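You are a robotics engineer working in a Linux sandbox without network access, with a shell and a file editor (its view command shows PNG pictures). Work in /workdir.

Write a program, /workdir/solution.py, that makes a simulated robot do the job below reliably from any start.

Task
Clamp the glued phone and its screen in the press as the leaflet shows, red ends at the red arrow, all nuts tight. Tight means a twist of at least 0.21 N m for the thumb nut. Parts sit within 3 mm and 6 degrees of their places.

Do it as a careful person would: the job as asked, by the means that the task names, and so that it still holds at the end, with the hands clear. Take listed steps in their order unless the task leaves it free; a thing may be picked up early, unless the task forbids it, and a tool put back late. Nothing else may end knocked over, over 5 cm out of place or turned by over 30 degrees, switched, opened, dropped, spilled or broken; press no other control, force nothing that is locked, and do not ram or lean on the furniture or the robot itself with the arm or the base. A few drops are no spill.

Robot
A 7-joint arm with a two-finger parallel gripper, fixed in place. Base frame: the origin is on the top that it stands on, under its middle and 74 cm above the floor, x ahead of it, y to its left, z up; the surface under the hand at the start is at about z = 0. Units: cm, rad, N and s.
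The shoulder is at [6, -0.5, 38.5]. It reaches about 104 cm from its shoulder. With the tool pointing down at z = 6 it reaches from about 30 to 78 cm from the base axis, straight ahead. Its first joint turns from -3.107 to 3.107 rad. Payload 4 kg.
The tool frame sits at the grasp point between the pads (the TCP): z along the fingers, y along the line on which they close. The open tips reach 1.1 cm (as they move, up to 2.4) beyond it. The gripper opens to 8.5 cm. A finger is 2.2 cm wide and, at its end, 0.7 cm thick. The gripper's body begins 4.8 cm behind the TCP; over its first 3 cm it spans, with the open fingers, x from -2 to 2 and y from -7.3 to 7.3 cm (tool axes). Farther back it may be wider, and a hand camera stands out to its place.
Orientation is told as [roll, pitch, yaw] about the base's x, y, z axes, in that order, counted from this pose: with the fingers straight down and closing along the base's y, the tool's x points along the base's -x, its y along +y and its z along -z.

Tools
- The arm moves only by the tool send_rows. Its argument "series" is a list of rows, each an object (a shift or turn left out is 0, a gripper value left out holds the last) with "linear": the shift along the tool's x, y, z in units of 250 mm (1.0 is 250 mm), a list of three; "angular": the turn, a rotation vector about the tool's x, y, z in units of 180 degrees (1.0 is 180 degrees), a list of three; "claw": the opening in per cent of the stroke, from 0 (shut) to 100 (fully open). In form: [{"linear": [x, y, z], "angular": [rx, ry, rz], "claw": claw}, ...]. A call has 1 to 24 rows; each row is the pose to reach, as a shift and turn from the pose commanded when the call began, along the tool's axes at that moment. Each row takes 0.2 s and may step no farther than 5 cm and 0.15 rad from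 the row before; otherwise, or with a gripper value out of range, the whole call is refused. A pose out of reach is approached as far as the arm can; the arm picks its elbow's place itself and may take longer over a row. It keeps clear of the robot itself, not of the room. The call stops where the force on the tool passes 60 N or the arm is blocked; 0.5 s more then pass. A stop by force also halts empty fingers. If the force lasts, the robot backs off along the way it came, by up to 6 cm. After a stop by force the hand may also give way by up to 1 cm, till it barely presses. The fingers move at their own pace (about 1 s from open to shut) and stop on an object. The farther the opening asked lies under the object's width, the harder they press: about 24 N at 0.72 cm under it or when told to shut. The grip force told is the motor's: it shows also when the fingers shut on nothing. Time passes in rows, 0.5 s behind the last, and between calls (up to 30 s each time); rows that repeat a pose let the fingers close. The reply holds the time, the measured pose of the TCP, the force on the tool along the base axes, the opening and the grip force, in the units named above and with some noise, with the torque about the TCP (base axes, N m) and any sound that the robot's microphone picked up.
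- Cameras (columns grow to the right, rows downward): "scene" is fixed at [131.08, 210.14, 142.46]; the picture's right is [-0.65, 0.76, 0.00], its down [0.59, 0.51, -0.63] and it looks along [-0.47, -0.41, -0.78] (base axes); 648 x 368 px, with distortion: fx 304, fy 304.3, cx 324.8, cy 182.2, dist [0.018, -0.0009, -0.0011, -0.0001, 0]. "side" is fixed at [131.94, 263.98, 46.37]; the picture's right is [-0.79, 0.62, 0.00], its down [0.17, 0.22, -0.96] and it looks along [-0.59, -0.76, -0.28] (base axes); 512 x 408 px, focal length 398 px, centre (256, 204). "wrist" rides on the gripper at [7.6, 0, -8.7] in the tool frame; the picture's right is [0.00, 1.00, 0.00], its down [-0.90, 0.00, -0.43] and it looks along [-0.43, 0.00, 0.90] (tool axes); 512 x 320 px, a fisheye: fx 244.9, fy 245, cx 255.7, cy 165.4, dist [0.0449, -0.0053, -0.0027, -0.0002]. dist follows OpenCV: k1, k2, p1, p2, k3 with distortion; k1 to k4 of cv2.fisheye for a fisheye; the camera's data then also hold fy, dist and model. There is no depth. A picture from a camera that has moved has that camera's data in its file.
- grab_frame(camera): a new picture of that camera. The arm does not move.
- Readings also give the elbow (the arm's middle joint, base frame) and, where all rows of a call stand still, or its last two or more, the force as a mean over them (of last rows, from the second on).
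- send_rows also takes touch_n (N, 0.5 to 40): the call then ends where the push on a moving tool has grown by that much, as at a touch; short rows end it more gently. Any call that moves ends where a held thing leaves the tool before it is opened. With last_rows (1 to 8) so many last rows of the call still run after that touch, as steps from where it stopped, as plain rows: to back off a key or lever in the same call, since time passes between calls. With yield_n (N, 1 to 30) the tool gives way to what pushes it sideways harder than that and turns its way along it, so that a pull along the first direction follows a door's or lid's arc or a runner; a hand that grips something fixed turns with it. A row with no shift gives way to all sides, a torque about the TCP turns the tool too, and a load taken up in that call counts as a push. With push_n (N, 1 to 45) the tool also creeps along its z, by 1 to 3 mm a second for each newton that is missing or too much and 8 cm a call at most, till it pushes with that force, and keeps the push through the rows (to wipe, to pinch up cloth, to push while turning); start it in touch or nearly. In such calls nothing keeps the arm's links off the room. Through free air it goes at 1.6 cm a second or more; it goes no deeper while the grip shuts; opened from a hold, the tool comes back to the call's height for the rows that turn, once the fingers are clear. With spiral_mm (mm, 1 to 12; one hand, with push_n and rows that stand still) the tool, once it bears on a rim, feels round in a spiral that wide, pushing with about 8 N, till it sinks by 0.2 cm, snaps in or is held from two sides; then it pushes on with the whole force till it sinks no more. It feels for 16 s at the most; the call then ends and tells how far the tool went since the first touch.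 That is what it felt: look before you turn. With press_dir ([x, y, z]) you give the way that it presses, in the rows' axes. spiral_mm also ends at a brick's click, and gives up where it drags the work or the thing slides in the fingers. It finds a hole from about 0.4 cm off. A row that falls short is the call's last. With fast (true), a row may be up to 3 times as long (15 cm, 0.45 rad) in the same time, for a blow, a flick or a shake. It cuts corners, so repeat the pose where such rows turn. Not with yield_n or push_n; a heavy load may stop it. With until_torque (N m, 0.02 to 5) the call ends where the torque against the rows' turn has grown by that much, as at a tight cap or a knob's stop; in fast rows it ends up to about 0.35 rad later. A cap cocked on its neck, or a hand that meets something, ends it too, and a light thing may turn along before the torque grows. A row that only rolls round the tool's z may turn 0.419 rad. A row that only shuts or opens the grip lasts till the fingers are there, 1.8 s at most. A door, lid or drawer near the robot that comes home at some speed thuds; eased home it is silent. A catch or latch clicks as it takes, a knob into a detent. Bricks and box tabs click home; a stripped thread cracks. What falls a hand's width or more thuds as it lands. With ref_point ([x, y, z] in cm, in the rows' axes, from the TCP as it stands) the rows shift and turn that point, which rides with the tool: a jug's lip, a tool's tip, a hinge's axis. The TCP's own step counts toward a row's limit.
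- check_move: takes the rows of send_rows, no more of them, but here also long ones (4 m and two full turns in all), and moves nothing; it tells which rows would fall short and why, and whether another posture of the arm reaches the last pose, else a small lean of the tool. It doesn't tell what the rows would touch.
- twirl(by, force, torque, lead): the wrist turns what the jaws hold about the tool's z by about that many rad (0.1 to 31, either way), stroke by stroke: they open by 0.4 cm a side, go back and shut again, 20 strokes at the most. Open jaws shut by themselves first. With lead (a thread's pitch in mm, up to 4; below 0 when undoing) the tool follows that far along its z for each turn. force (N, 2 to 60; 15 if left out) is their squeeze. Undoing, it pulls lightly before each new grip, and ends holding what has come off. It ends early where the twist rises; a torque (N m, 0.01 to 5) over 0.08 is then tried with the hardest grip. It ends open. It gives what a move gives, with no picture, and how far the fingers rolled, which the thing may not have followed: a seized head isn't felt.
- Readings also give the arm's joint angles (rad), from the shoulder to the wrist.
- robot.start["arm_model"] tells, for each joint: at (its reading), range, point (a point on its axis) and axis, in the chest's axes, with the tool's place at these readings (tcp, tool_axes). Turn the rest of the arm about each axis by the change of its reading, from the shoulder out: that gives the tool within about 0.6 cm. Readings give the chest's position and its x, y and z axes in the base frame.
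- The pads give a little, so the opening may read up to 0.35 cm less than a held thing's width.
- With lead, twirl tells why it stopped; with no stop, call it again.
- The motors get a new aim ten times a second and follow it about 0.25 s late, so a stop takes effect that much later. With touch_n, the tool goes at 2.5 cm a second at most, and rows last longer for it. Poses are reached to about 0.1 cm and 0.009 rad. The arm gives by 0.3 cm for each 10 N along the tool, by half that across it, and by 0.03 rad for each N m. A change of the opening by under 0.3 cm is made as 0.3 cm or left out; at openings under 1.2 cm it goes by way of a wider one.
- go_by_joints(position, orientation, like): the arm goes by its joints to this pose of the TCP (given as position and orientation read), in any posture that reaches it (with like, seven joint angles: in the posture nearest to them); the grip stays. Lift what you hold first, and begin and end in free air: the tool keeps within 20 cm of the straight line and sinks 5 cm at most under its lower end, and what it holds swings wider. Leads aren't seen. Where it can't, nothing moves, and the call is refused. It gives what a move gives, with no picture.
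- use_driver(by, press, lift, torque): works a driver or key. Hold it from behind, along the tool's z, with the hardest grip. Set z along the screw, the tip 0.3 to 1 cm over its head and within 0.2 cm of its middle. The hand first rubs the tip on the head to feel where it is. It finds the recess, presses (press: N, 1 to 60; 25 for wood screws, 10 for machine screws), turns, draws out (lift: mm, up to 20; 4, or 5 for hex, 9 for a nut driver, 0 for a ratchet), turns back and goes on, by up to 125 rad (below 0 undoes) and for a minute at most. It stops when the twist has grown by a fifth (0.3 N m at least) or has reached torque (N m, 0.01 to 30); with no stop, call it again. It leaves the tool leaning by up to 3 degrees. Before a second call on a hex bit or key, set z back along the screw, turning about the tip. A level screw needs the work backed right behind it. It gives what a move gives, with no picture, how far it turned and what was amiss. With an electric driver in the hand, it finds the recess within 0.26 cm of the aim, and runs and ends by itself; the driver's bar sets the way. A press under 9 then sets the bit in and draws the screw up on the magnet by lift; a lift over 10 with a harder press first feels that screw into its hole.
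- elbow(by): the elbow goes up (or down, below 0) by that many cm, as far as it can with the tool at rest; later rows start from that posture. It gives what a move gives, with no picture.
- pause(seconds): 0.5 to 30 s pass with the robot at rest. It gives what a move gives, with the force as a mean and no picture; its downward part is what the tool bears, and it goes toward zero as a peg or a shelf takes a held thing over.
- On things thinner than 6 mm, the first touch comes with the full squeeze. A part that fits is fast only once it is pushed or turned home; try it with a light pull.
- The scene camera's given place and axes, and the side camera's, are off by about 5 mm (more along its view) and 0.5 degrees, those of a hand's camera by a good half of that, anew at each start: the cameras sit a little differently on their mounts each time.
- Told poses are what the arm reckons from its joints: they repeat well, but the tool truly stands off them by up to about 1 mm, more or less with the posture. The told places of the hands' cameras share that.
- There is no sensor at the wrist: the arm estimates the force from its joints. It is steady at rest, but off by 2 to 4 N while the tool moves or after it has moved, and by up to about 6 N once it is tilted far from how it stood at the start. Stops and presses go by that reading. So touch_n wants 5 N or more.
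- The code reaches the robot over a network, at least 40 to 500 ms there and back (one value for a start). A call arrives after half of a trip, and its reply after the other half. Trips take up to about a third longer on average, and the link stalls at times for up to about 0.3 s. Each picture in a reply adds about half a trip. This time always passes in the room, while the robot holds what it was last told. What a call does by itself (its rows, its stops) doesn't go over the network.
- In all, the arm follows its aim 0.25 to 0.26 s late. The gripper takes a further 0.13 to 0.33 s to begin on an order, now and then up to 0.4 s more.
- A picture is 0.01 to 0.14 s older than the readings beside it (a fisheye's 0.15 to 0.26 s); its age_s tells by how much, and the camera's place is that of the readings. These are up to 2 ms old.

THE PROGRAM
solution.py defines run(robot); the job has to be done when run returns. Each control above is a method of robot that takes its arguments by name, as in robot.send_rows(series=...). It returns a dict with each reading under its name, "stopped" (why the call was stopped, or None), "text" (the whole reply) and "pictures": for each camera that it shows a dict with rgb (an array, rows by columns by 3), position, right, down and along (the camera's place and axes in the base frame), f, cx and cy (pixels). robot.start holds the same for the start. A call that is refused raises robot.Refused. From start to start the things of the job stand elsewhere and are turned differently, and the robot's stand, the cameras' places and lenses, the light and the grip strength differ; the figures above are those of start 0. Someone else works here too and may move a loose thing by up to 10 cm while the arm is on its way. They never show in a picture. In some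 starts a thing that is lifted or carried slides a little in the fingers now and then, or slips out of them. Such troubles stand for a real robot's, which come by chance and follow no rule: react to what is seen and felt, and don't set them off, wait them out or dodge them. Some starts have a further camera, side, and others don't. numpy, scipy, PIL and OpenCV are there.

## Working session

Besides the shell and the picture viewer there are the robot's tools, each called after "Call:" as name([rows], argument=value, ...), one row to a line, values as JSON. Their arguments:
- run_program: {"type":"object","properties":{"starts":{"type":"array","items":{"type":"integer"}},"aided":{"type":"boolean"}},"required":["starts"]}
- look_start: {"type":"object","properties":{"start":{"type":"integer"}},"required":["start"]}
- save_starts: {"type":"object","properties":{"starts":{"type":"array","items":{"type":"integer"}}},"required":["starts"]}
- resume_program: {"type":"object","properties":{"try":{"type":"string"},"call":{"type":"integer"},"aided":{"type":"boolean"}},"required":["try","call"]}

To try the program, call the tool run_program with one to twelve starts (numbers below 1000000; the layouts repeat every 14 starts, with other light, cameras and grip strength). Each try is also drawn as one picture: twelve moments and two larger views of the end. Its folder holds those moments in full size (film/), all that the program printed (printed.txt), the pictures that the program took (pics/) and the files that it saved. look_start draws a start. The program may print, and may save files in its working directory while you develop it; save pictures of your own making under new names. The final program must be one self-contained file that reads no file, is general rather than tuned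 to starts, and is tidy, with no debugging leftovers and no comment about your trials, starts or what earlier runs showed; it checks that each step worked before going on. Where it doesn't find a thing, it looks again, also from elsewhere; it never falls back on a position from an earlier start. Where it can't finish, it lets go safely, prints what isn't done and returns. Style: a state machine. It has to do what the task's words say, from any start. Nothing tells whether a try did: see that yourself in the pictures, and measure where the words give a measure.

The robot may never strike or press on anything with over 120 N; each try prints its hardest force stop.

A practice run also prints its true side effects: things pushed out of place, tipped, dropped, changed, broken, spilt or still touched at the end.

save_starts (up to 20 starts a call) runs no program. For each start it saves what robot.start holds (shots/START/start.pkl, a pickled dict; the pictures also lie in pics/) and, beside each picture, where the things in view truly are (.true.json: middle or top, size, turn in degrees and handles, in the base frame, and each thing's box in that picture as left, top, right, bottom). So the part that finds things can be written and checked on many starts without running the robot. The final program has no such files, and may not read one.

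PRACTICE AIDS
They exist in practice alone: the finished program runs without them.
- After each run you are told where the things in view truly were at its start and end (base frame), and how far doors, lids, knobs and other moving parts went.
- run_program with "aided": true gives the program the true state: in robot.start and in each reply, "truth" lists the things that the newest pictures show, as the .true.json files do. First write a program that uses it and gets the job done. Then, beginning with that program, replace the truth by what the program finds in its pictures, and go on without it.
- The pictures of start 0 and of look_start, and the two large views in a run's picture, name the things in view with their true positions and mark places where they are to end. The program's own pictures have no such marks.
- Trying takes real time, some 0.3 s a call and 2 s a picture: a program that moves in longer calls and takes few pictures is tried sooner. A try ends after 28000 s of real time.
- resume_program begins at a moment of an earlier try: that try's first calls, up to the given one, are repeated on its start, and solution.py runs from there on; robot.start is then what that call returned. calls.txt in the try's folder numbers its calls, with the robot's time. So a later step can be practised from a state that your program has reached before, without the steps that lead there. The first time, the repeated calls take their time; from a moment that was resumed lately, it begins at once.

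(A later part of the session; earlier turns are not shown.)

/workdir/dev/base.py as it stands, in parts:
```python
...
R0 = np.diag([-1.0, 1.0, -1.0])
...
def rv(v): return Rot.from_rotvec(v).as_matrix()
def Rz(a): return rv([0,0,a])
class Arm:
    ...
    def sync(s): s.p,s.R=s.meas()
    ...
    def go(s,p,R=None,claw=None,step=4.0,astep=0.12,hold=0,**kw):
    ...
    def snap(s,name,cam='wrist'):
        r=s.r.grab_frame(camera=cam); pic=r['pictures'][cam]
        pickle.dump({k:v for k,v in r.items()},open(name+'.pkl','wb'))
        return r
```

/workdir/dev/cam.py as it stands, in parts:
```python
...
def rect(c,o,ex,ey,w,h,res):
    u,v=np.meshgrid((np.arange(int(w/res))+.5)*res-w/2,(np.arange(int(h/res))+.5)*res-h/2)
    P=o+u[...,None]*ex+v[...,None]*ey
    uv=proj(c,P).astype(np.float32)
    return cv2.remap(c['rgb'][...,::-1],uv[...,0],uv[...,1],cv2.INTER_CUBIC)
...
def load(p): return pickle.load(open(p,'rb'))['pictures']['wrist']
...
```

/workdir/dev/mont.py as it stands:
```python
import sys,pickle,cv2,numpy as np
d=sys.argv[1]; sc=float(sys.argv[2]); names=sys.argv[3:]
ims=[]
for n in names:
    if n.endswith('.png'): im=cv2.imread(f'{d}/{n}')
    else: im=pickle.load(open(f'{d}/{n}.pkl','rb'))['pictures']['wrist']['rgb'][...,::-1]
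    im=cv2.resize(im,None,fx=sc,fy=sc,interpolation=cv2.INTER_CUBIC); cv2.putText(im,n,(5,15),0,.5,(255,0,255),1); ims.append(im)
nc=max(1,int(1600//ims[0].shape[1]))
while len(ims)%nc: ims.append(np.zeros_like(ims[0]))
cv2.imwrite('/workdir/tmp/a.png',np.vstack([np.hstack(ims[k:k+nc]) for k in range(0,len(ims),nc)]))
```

```bash
cd /workdir; grep -v "^STOP" runs/007_start6/printed.txt | cut -c1-260 | head -14; python3 dev/mont.py runs/007_start6 1 ba bb bc na nb nc0 nc2 nc3 nc4
```

```text
grip [65.95, -21.79, 2.69] [0.2, 2.0, 1.9] [-0.25, 0.02, 0.11] 1.95 24.3  
[([63.3, -27.3, 0.7], -73.0, 0), ([67.9, -36.6, 0.7], 65.0, 0), ([50.0, -3.0, 0.7], -118.0, 0), ([66.4, -31.9, 0.7], -170.0, 0)] [47.51706955 -1.04694305  0.        ]
bush [47.57, -1.01, 7.36] [-1.0, 3.6, 1.5] [-0.05, 0.1, -0.13] 1.05 1.3 stopped in row 18: the force on the tool changed b 
open [47.58, -1.1, 7.43] [2.2, 0.9, 3.5] [-0.13, 0.12, -0.03] 3.86 0.0  
[([63.3, -27.3, 0.7], -73.0, 0), ([67.9, -36.6, 0.7], 65.0, 0), ([50.0, -3.0, 0.7], -118.0, 0), ([66.4, -31.9, 0.7], -170.0, 0)]
grip [53.79, -2.19, 2.6] [-0.7, 0.7, 0.8] [-0.03, 0.02, -0.08] 3.0 28.3  
grip [53.93, -2.23, 2.62] [-1.9, -0.8, 1.8] [0.29, -0.16, -0.04] 2.96 22.7  
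[([53.9, 14.8, 0.8], 111.0, 0), ([48.7, 11.1, 0.8], 58.0, 0), ([57.7, 7.4, 0.8], 95.0, 0)] [47.51706955 -1.04694305  0.        ]
nut [47.53, -0.92, 10.13] [-1.6, 2.8, 1.3] [0.08, -0.14, 0.01] 2.96 27.7 stopped in row 9: the force on the tool changed by 
[([53.9, 14.8, 0.8], 111.0, 0), ([48.7, 11.1, 0.8], 58.0, 0), ([57.7, 7.4, 0.8], 95.0, 0)]
{'stopped': None, 'time_s': 190.5, 'position': [47.44, -0.98, 9.99], 'orientation': [0.007, 0.003, 0.566], 'contact_force': [1.9, 0.8, -0.5], 'mean force': [1.7, 1.0, -0.53], 'ft_torque': [-0.03, 0.38, -0.21], 'opening': 4.49, 'grasp_force': 0.0, 'joint angles
[([53.9, 14.8, 0.8], 111.0, 0)]
{'stopped': None, 'time_s': 223.6, 'position': [47.52, -0.95, 9.86], 'orientation': [0.01, 0.003, 0.571], 'contact_force': [0.8, 1.6, 0.3], 'mean force': [0.68, 1.43, 0.24], 'ft_torque': [-0.25, 0.18, -0.05], 'opening': 4.45, 'grasp_force': 0.0, 'joint angles'
[([53.9, 14.8, 0.8], 111.0, 0)]
```

View /workdir/tmp/a.png

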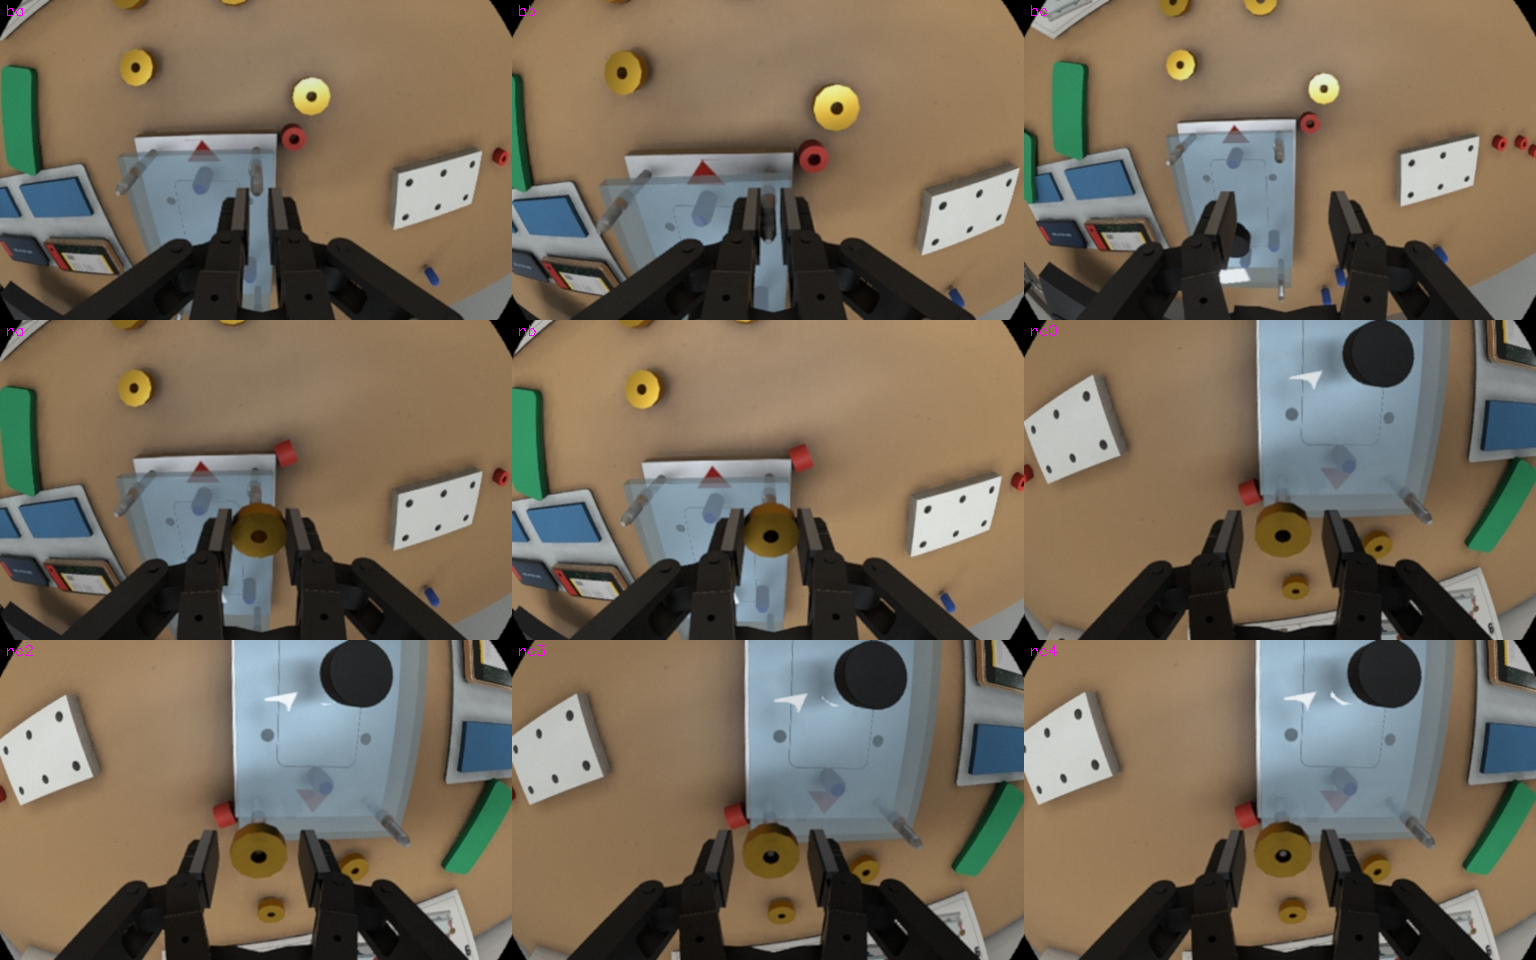

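```bash
cd /workdir; grep "^STOP" runs/007_start6/printed.txt | cut -c1-300; tail -3 runs/007_start6/calls.txt
cat dev/base.py dev/kin.py > solution.py; cat >> solution.py <<'EOF'
pi=np.pi
def P(tag,r): print(tag,r['position'],r['contact_force'],r['ft_torque'],r['opening'],r['grasp_force'],(r['stopped'] or '')[:50],r.get('sound',''),flush=True)
def tr(r,name): return [(t['centre'],t['yaw'],t['tilt']) for t in r['truth'] if t['name']==name]
def run(robot):
    robot.start=robot.pause(seconds=.5)
    a=Arm(robot)
    for i in range(4):
        r=robot.twirl(by=12.56,force=20,torque=.3,lead=1.25); a.last=r; a.sync(); print({k:v for k,v in r.items() if k not in ('truth','text','chest axes','chest position','elbow','pictures','joint angles','contact_force')})
        if r['stopped']: break
    print(r['text'][-400:])
    a.go(a.p+[0,0,8]); a.snap('n')
    R=Rz(pi+.6)@R0
    a.go([40,15,18],R,claw=0); 
    for xy,z,d,name in (((39.5,24.5),1.0,(5,0,0),'silicone pad'),((15,20.5),1.5,(1.5,4,0),'new screen')):
        Rt=R if name[0]=='s' else Rz(pi+.6)@rv([0,-.5,0])@R0
        tip=np.array([*xy,z+.5])
        a.go(tip-Rt[:,2]*2.4+[0,0,10],Rt); print(tr(a.snap('d0'+name[0]),name))
        a.go(tip-Rt[:,2]*2.4+[0,0,1],Rt); P('touch',a.go(a.p-[0,0,2.5],Rt,step=.2,touch_n=6))
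        ser=[{'linear':list(map(float,a.R.T@np.array(d)*k/10/25))} for k in range(1,11)]
        r=robot.send_rows(series=ser,push_n=6,press_dir=list(map(float,a.R.T@[0,0,-1]))); a.last=r; a.sync(); P('drag',r)
        a.go(a.p+[0,0,10]); print(tr(a.snap('d1'+name[0]),name))
EOF
```

```text
STOP stopped in row 7: the held thing left the tool; the commanded pose is now the measured one
STOP stopped in row 18: the force on the tool changed by as much as was asked; the commanded pose now lies on the row's line, as far along as the tool got
STOP stopped in row 9: the force on the tool changed by as much as was asked; the commanded pose now lies on the row's line, as far along as the tool got
109 289.7 s grab_frame
110 322.7 s twirl
111 322.7 s grab_frame
```

Call:
resume_program(try="007_start6", call=111, aided=true)

```text
start 6: the program ran to its end; ended at 476 s after 20 calls; force stops 0; side effects: none; picture: runs/008_start6/film.png
truly, at the start (base frame, cm): press base middle [37.5, -2.0, 4.1], turned -148.0 degrees; silicone pad middle [22.9, 32.1, 1.4], turned 8.0 degrees; glued phone middle [22.4, 11.3, 1.6], turned -51.0 degrees; new screen middle [12.7, 23.2, 1.3], turned -51.0 degrees; silicone pad middle [36.7, 23.7, 0.8], turned -164.0 degrees; clear press plate middle [70.7, -12.5, 1.9], turned -50.0 degrees; stop peg middle [51.5, -7.4, 1.9], turned 123.0 degrees; stop peg middle [29.3, -20.9, 1.9], turned -1.0 degrees; stop peg middle [43.5, -15.7, 1.9], turned -10.0 degrees; stop peg middle [45.0, -32.3, 1.9], turned -9.0 degrees; stop peg middle [42.6, -22.7, 1.9], turned 56.0 degrees; stop peg middle [34.3, -19.6, 1.9], turned -5.0 degrees; spring bush middle [63.3, -27.3, 0.7], turned -73.0 degrees; spring bush middle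 [67.9, -36.6, 0.7], turned 65.0 degrees; spring bush middle [59.8, -15.5, 0.7], turned 42.0 degrees; spring bush middle [66.4, -31.9, 0.7], turned -170.0 degrees
truly, at the end (base frame, cm): press base middle [37.5, -2.0, 4.1], turned -147.0 degrees; silicone pad middle [22.9, 32.1, 1.4], turned 8.0 degrees; glued phone middle [22.4, 11.3, 1.6], turned -51.0 degrees; new screen middle [14.2, 27.0, 1.1], turned -51.0 degrees; silicone pad middle [41.0, 23.9, 0.5], turned -164.0 degrees; clear press plate middle [37.6, -2.0, 6.2], turned 33.0 degrees; stop peg middle [29.3, -20.9, 1.9], turned -1.0 degrees; stop peg middle [31.5, -5.7, 2.3], turned -9.0 degrees; stop peg middle [36.1, -7.3, 2.3], turned 56.0 degrees; stop peg middle [34.3, -19.6, 1.9], turned -5.0 degrees; spring bush middle [63.3, -27.3, 0.7], turned -73.0 degrees; spring bush middle [67.9, -36.6, 0.7], turned 65.0 degrees; spring bush middle [66.4, -31.9, 0.7], turned -170.0 degrees; thumb nut middle [53.9, 14.8, 0.8], turned 111.0 degrees; thumb nut middle [48.7, 11.1, 0.8], turned 58.0 degrees; thumb nut middle [57.7, 7.4, 0.8], turned 95.0 degrees
{'stopped': None, 'time_s': 384.3, 'position': [47.5, -0.95, 9.41], 'orientation': [0.047, 0.012, 0.567], 'mean force': [0.39, 1.1, 0.02], 'ft_torque': [-0.05, 0.1, 0.06], 'opening': 4.21, 'grasp_force': 0.0, 'fingers rolled': 12.566, 'strokes': 5}
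{'stopped': 'the twist at the wrist rose to the torque asked for', 'time_s': 452.1, 'position': [47.51, -0.94, 9.27], 'orientation': [0.026, -0.049, 1.766], 'mean force': [1.51, 1.4, 0.7], 'ft_torque': [-0.18, 0.27, 0.0], 'opening': 4.21, 'grasp_force': 0.0, 'fingers rolled': 12.165, 'strokes': 6}
_force: [1.4, 1.3, 0.7]
mean force: [1.51, 1.4, 0.7]
ft_torque: [-0.18, 0.27, 0.0]
opening: 4.21
grasp_force: 0.0
joint angles: [0.154, 0.785, 0.305, 1.941, -0.511, 0.538, -0.85]
elbow: [35.59, 4.02, 68.09]
chest position: [0.0, 0.01, 38.47]
chest axes: [[1.0, 0.0, 0.0], [0.0, 1.0, 0.0], [0.0, 0.0, 1.0]]
fingers rolled: 12.165
strokes: 6
stopped: the twist at the wrist rose to the torque asked for
[([22.9, 32.1, 1.4], 8.0, 8), ([36.7, 23.7, 0.8], -164.0, 2)]
STOP stopped in row 10: the force on the tool changed by as much as was asked; the commanded pose now lies on the row's line, as far along as the tool got
touch [39.55, 24.52, 3.54] [1.3, 1.0, 2.5] [-0.16, 0.26, 0.13] 0.0 22.8 stopped in row 10: the force on the tool changed b 
drag [44.51, 24.61, 3.33] [0.2, 1.5, 7.5] [-0.32, 0.15, -0.06] 0.0 18.6  
[([22.9, 32.1, 1.4], 8.0, 8), ([41.0, 23.9, 0.5], -164.0, 0)]
[([12.7, 23.2, 1.3], -51.0, 0)]
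STOP stopped in row 8: the force on the tool changed by as much as was asked; the commanded pose now lies on the row's line, as far along as the tool got
touch [16.0, 21.14, 4.08] [0.5, 1.0, 2.4] [0.06, 0.02, 0.2] 0.0 19.2 stopped in row 8: the force on the tool changed by 
drag [17.52, 25.1, 3.65] [-1.2, -1.3, 3.4] [0.08, 0.0, 0.04] 0.0 19.2  
[([14.2, 27.0, 1.1], -51.0, 10)]
```

Call:
save_starts(starts=[14,15,16,17,18,19,20,21,22,23,24,25,26,27,28,29,30,31,32,33])

```text
shots/14: start.pkl, pics/000_scene.true.json, pics/000_wrist.true.json, pics/000_side.true.json
shots/15: start.pkl, pics/000_scene.true.json, pics/000_wrist.true.json, pics/000_side.true.json
shots/16: start.pkl, pics/000_scene.true.json, pics/000_wrist.true.json, pics/000_side.true.json
shots/17: start.pkl, pics/000_scene.true.json, pics/000_wrist.true.json, pics/000_side.true.json
shots/18: start.pkl, pics/000_scene.true.json, pics/000_wrist.true.json, pics/000_side.true.json
shots/19: start.pkl, pics/000_scene.true.json, pics/000_wrist.true.json, pics/000_side.true.json
shots/20: start.pkl, pics/000_scene.true.json, pics/000_wrist.true.json, pics/000_side.true.json
shots/21: start.pkl, pics/000_scene.true.json, pics/000_wrist.true.json, pics/000_side.true.json
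shots/22: start.pkl, pics/000_scene.true.json, pics/000_wrist.true.json, pics/000_side.true.json
shots/23: start.pkl, pics/000_scene.true.json, pics/000_wrist.true.json, pics/000_side.true.json
shots/24: start.pkl, pics/000_scene.true.json, pics/000_wrist.true.json, pics/000_side.true.json
shots/25: start.pkl, pics/000_scene.true.json, pics/000_wrist.true.json, pics/000_side.true.json
shots/26: start.pkl, pics/000_scene.true.json, pics/000_wrist.true.json, pics/000_side.true.json
shots/27: start.pkl, pics/000_scene.true.json, pics/000_wrist.true.json, pics/000_side.true.json
shots/28: start.pkl, pics/000_scene.true.json, pics/000_wrist.true.json, pics/000_side.true.json
shots/29: start.pkl, pics/000_scene.true.json, pics/000_wrist.true.json, pics/000_side.true.json
shots/30: start.pkl, pics/000_scene.true.json, pics/000_wrist.true.json, pics/000_side.true.json
shots/31: start.pkl, pics/000_scene.true.json, pics/000_wrist.true.json, pics/000_side.true.json
shots/32: start.pkl, pics/000_scene.true.json, pics/000_wrist.true.json, pics/000_side.true.json
shots/33: start.pkl, pics/000_scene.true.json, pics/000_wrist.true.json, pics/000_side.true.json
```

```bash
cd /workdir; ls shots | wc -l; python3 - <<'EOF'
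import pickle,json,cv2,numpy as np
for i in (0,14,28,5,19,33):
    t=json.load(open(f'shots/{i}/pics/000_scene.true.json'))['things']; s=pickle.load(open(f'shots/{i}/start.pkl','rb'))
    print(i,s['position'],[(x['centre'][:2],x['yaw']) for x in t[:4]])
ims=[cv2.resize(cv2.imread(f'shots/{i}/pics/000_wrist.png'),None,fx=.75,fy=.75,interpolation=cv2.INTER_AREA) for i in range(14,34)]
cv2.imwrite('tmp/a.png',np.vstack([np.hstack(ims[k:k+4]) for k in range(0,20,4)]))
EOF
```

```text
34
0 [48.35, -20.91, 32.92] [([42.2, 27.0], 155.0), ([77.2, 18.4], -71.0), ([63.9, 40.1], -144.0), ([76.4, 49.1], -144.0)]
14 [43.85, 30.99, 28.53] [([42.2, 27.0], 155.0), ([77.2, 18.4], -71.0), ([63.9, 40.1], -144.0), ([76.4, 49.1], -144.0)]
28 [29.58, 45.6, 28.79] [([42.2, 27.0], 155.0), ([77.2, 18.4], -71.0), ([63.9, 40.1], -144.0), ([76.3, 49.1], -144.0)]
5 [43.92, 32.0, 30.55] [([38.2, 5.4], -32.0), ([58.9, 22.8], 42.0), ([41.1, 29.0], -28.0), ([58.8, 36.3], -130.0)]
19 [38.63, -38.2, 28.97] [([38.2, 5.4], -32.0), ([58.9, 22.8], 42.0), ([41.1, 29.0], -28.0), ([58.8, 36.3], -130.0)]
33 [37.06, -32.98, 31.27] [([38.2, 5.4], -32.0), ([58.9, 22.8], 42.0), ([41.1, 29.0], -28.0), ([58.8, 36.3], -130.0)]
```

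View /workdir/tmp/a.png

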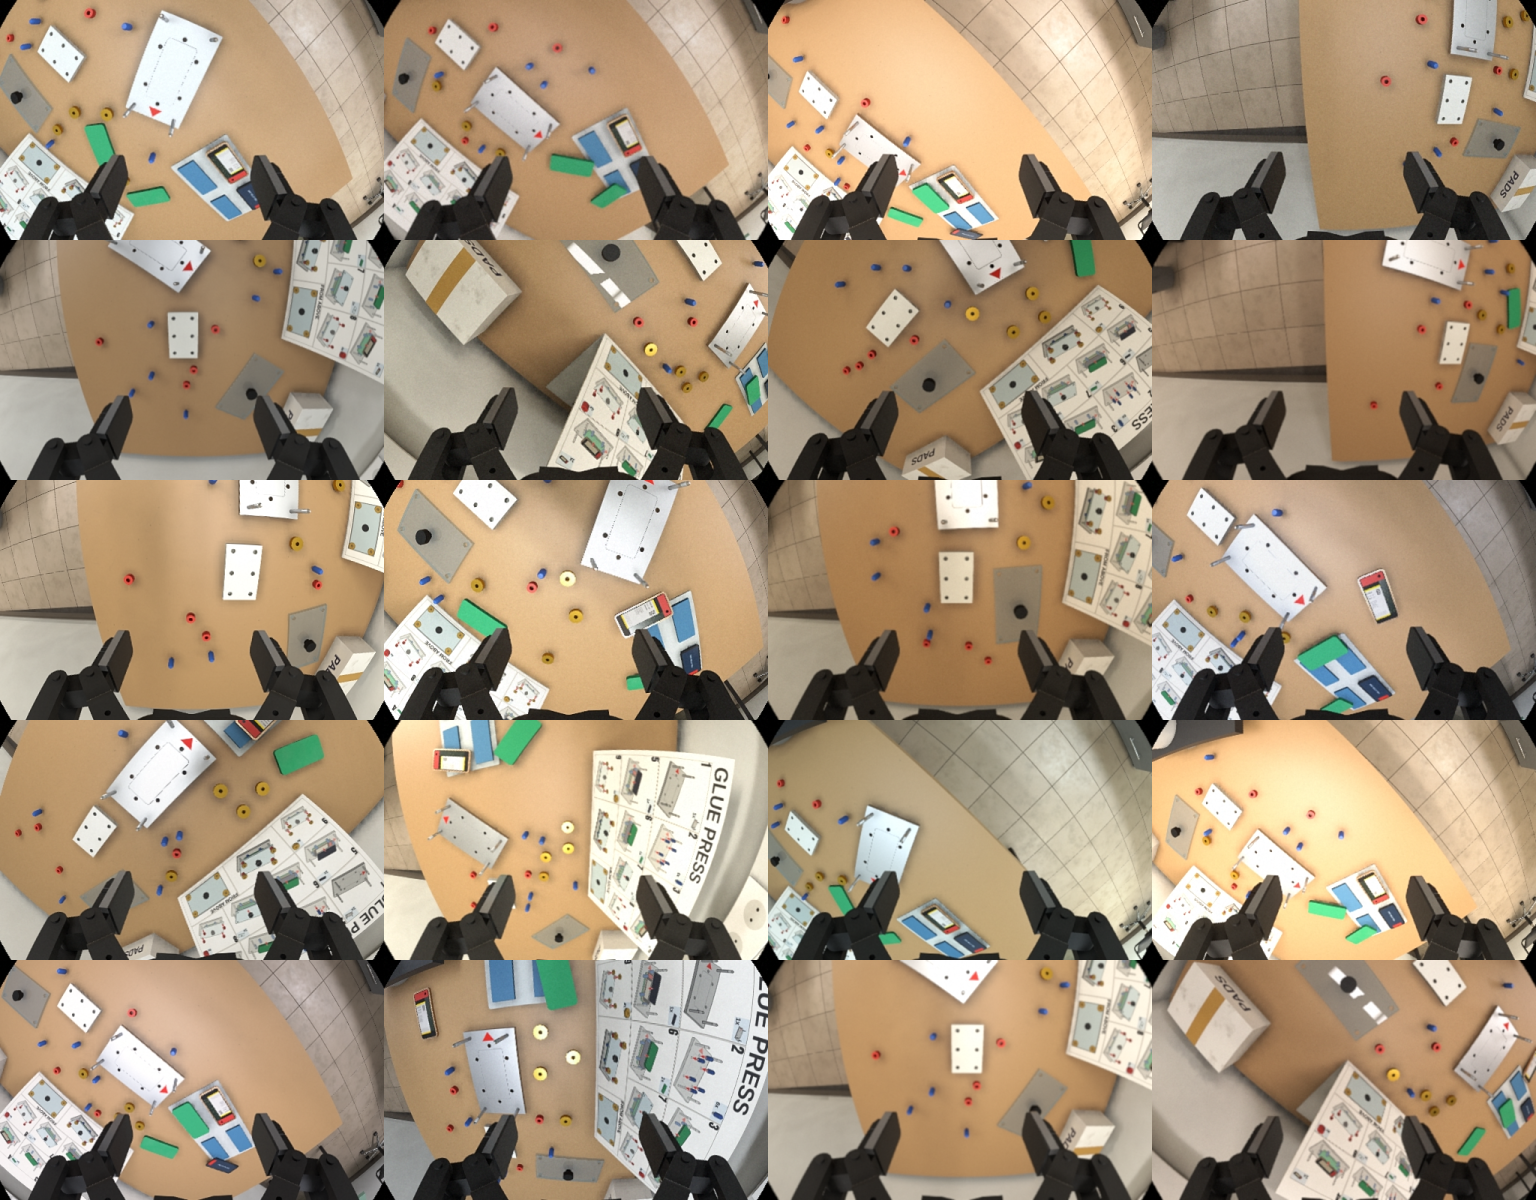

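```bash
cd /workdir; ls; cat dev/base.py; cat dev/kin.py; cat dev/cam.py; cat dev/mont.py; ls runs shots
```

```text
dev
pics
runs
shots
solution.py
start0
tmp
import numpy as np, cv2, math, pickle
from scipy.spatial.transform import Rotation as Rot
R0 = np.diag([-1.0, 1.0, -1.0])
def rpy2R(o): return Rot.from_euler('xyz', o).as_matrix() @ R0
def R2rpy(R): return Rot.from_matrix(R @ R0).as_euler('xyz')
def rv(v): return Rot.from_rotvec(v).as_matrix()
def Rz(a): return rv([0,0,a])
class Arm:
    def __init__(s, robot):
        s.r=robot; s.last=robot.start; s.n=0
        s.p=np.array(s.last['position'],float); s.R=rpy2R(s.last['orientation'])
    def meas(s): return np.array(s.last['position'],float), rpy2R(s.last['orientation'])
    def sync(s): s.p,s.R=s.meas()
    def rows(s, poses, claw=None, **kw):
        ser=[]
        for p,R in poses:
            row={'linear':list(map(float,s.R.T@(p-s.p)/25)),'angular':list(map(float,Rot.from_matrix(s.R.T@R).as_rotvec()/np.pi))}
            if claw is not None: row['claw']=float(claw)
            ser.append(row)
        s.last=s.r.send_rows(series=ser, **kw)
        if s.last['stopped']: s.sync()
        else: s.p,s.R=poses[-1]
        return s.last
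    def go(s,p,R=None,claw=None,step=4.0,astep=0.12,hold=0,**kw):
        p=np.array(p,float); R=s.R if R is None else R
        if np.linalg.norm(p-s.p)>1e-6 or R is not s.R: s.sync()
        w=Rot.from_matrix(R@s.R.T).as_rotvec(); n=max(1,int(np.ceil(max(np.linalg.norm(p-s.p)/step,np.linalg.norm(w)/astep))))
        ps=[(s.p+(p-s.p)*k/n, rv(w*k/n)@s.R) for k in range(1,n+1)]+[(p,R)]*hold
        for i in range(0,len(ps),22):
            r=s.rows(ps[i:i+22],claw,**kw)
            if r['stopped']: print('STOP',r['stopped']); break
        return r
    def snap(s,name,cam='wrist'):
        r=s.r.grab_frame(camera=cam); pic=r['pictures'][cam]
        pickle.dump({k:v for k,v in r.items()},open(name+'.pkl','wb'))
        return r
class Kin:
    def __init__(s, start):
        m=start['arm_model']; C=np.array(start['chest axes'],float).T; c=np.array(start['chest position'],float)
        ax=np.array(m['axis'])@C.T; ax/=np.linalg.norm(ax,axis=1)[:,None]; pt=np.array(m['point'])@C.T+c
        p=C@np.array(m['tcp'])+c; R=Rot.from_matrix(C@np.array(m['tool_axes']).T).as_matrix()
        for j in range(6,-1,-1):
            T=rv(-ax[j]*m['at'][j]); o=pt[j].copy()
            ax[j+1:]=ax[j+1:]@T.T; pt[j+1:]=(pt[j+1:]-o)@T.T+o; p=T@(p-o)+o; R=T@R
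        s.ax,s.pt,s.p0,s.R0=ax,pt,p,R; s.lo,s.hi=np.array(m['range']).T
    def fk(s,q):
        R=np.eye(3); t=np.zeros(3); A=[];P=[]
        for j in range(7):
            A.append(R@s.ax[j]); P.append(R@s.pt[j]+t)
            T=rv(s.ax[j]*q[j]); t=t+R@(s.pt[j]-T@s.pt[j]); R=R@T
        return R@s.p0+t,R@s.R0,np.array(A),np.array(P)
    def seed(s,p,R,flip=False):
        S=np.array([s.pt[0,0],s.pt[0,1],s.pt[1,2]]); L1=s.pt[3,2]-s.pt[1,2]; L2=s.pt[5,2]-s.pt[3,2]; L3=s.p0[2]-s.pt[5,2]
        d=p-L3*R[:,2]-S; D=np.linalg.norm(d); q1=math.atan2(d[1],d[0])
        q4=math.acos(np.clip((D*D-L1*L1-L2*L2)/(2*L1*L2),-1,0.998))
        q2=math.atan2(math.hypot(d[0],d[1]),d[2])-math.atan2(L2*math.sin(q4),L1+L2*math.cos(q4))
        M=(Rz(q1)@rv([0,q2+q4,0])).T@R@s.R0.T
        a,b,c=Rot.from_matrix(M).as_euler('ZYZ')
        if flip: a,b,c=a+np.pi,-b,c+np.pi
        w=lambda x:(x+np.pi)%(2*np.pi)-np.pi
        return np.array([q1,q2,0,q4,w(-a),b,w(-c)])
    def ik(s,p,R,q=None):
        q=s.seed(p,R) if q is None else np.array(q,float)
        for _ in range(40):
            q=np.clip(q,s.lo+.02,s.hi-.02)
            pp,RR,A,P=s.fk(q); e=np.r_[p-pp,30*Rot.from_matrix(R@RR.T).as_rotvec()]
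            if np.linalg.norm(e)<.01: return q
            J=np.vstack([np.cross(A,pp-P).T,30*A.T]); dq=J.T@np.linalg.solve(J@J.T+.5*np.eye(6),e); q=q+dq/max(1,abs(dq).max()/.3)
        return None
def jgo(a,k,p,R):
    p=np.array(p,float); q=k.ik(p,R)
    if q is None: print('no ik',p); return None
    try: a.last=a.r.go_by_joints(position=list(map(float,p)),orientation=list(map(float,R2rpy(R))),like=list(map(float,q)))
    except a.r.Refused as e: print('refused',p,e); return None
    a.p,a.R=p,R
    return q
import numpy as np, cv2, pickle
def proj(c,P):
    P=np.asarray(P,float); d=P-c['position']
    x=d@c['right']; y=d@c['down']; z=d@c['along']
    if c.get('model')=='fisheye':
        r=np.hypot(x,y); t=np.arctan2(r,z); k=c['dist']; t2=t*t
        td=t*(1+t2*(k[0]+t2*(k[1]+t2*(k[2]+t2*k[3])))); s=td/np.maximum(r,1e-9)
        return np.stack([c['f']*x*s+c['cx'],c['fy']*y*s+c['cy']],-1)
    x=x/z;y=y/z
    if 'dist' in c:
        k=c['dist'];r2=x*x+y*y; g=1+k[0]*r2+k[1]*r2*r2
        x,y=x*g+2*k[2]*x*y+k[3]*(r2+2*x*x),y*g+k[2]*(r2+2*y*y)+2*k[3]*x*y
    return np.stack([c['f']*x+c['cx'],c.get('fy',c['f'])*y+c['cy']],-1)
def rect(c,o,ex,ey,w,h,res):
    u,v=np.meshgrid((np.arange(int(w/res))+.5)*res-w/2,(np.arange(int(h/res))+.5)*res-h/2)
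    P=o+u[...,None]*ex+v[...,None]*ey
    uv=proj(c,P).astype(np.float32)
    return cv2.remap(c['rgb'][...,::-1],uv[...,0],uv[...,1],cv2.INTER_CUBIC)
def ray(c,uv):
    uv=np.asarray(uv,float); x=(uv[...,0]-c['cx'])/c['f']; y=(uv[...,1]-c['cy'])/c.get('fy',c['f'])
    if c.get('model')=='fisheye':
        td=np.hypot(x,y); t=td.copy(); k=c['dist']
        for _ in range(8):
            t2=t*t; t=td/(1+t2*(k[0]+t2*(k[1]+t2*(k[2]+t2*k[3]))))
        s=np.sin(t)/np.maximum(td,1e-9); x,y,z=x*s,y*s,np.cos(t)
    else: z=np.ones_like(x)
    d=x[...,None]*c['right']+y[...,None]*c['down']+z[...,None]*c['along']
    return d/np.linalg.norm(d,axis=-1,keepdims=True)
def onz(c,uv,z):
    d=ray(c,uv); return c['position']+d*((z-c['position'][2])/d[...,2])[...,None]
def load(p): return pickle.load(open(p,'rb'))['pictures']['wrist']
from scipy.spatial.transform import Rotation as Rot
def corr(c,x):
    M=np.stack([c['right'],c['down'],c['along']],1); M=Rot.from_matrix(M).as_matrix(); N=M@Rot.from_rotvec(x[3:6]).as_matrix()
    d=dict(c); d['position']=c['position']+M@x[:3]; d['right'],d['down'],d['along']=N.T
    return d
import sys,pickle,cv2,numpy as np
d=sys.argv[1]; sc=float(sys.argv[2]); names=sys.argv[3:]
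ims=[]
for n in names:
    if n.endswith('.png'): im=cv2.imread(f'{d}/{n}')
    else: im=pickle.load(open(f'{d}/{n}.pkl','rb'))['pictures']['wrist']['rgb'][...,::-1]
    im=cv2.resize(im,None,fx=sc,fy=sc,interpolation=cv2.INTER_CUBIC); cv2.putText(im,n,(5,15),0,.5,(255,0,255),1); ims.append(im)
nc=max(1,int(1600//ims[0].shape[1]))
while len(ims)%nc: ims.append(np.zeros_like(ims[0]))
cv2.imwrite('/workdir/tmp/a.png',np.vstack([np.hstack(ims[k:k+nc]) for k in range(0,len(ims),nc)]))
runs:
002_start4
003_start8
004_start12
005_start12
006_start6
007_start6
008_start6

shots:
0
1
10
11
12
13
14
15
16
17
18
19
2
20
21
22
23
24
25
26
27
28
29
3
30
31
32
33
4
5
6
7
8
9
```

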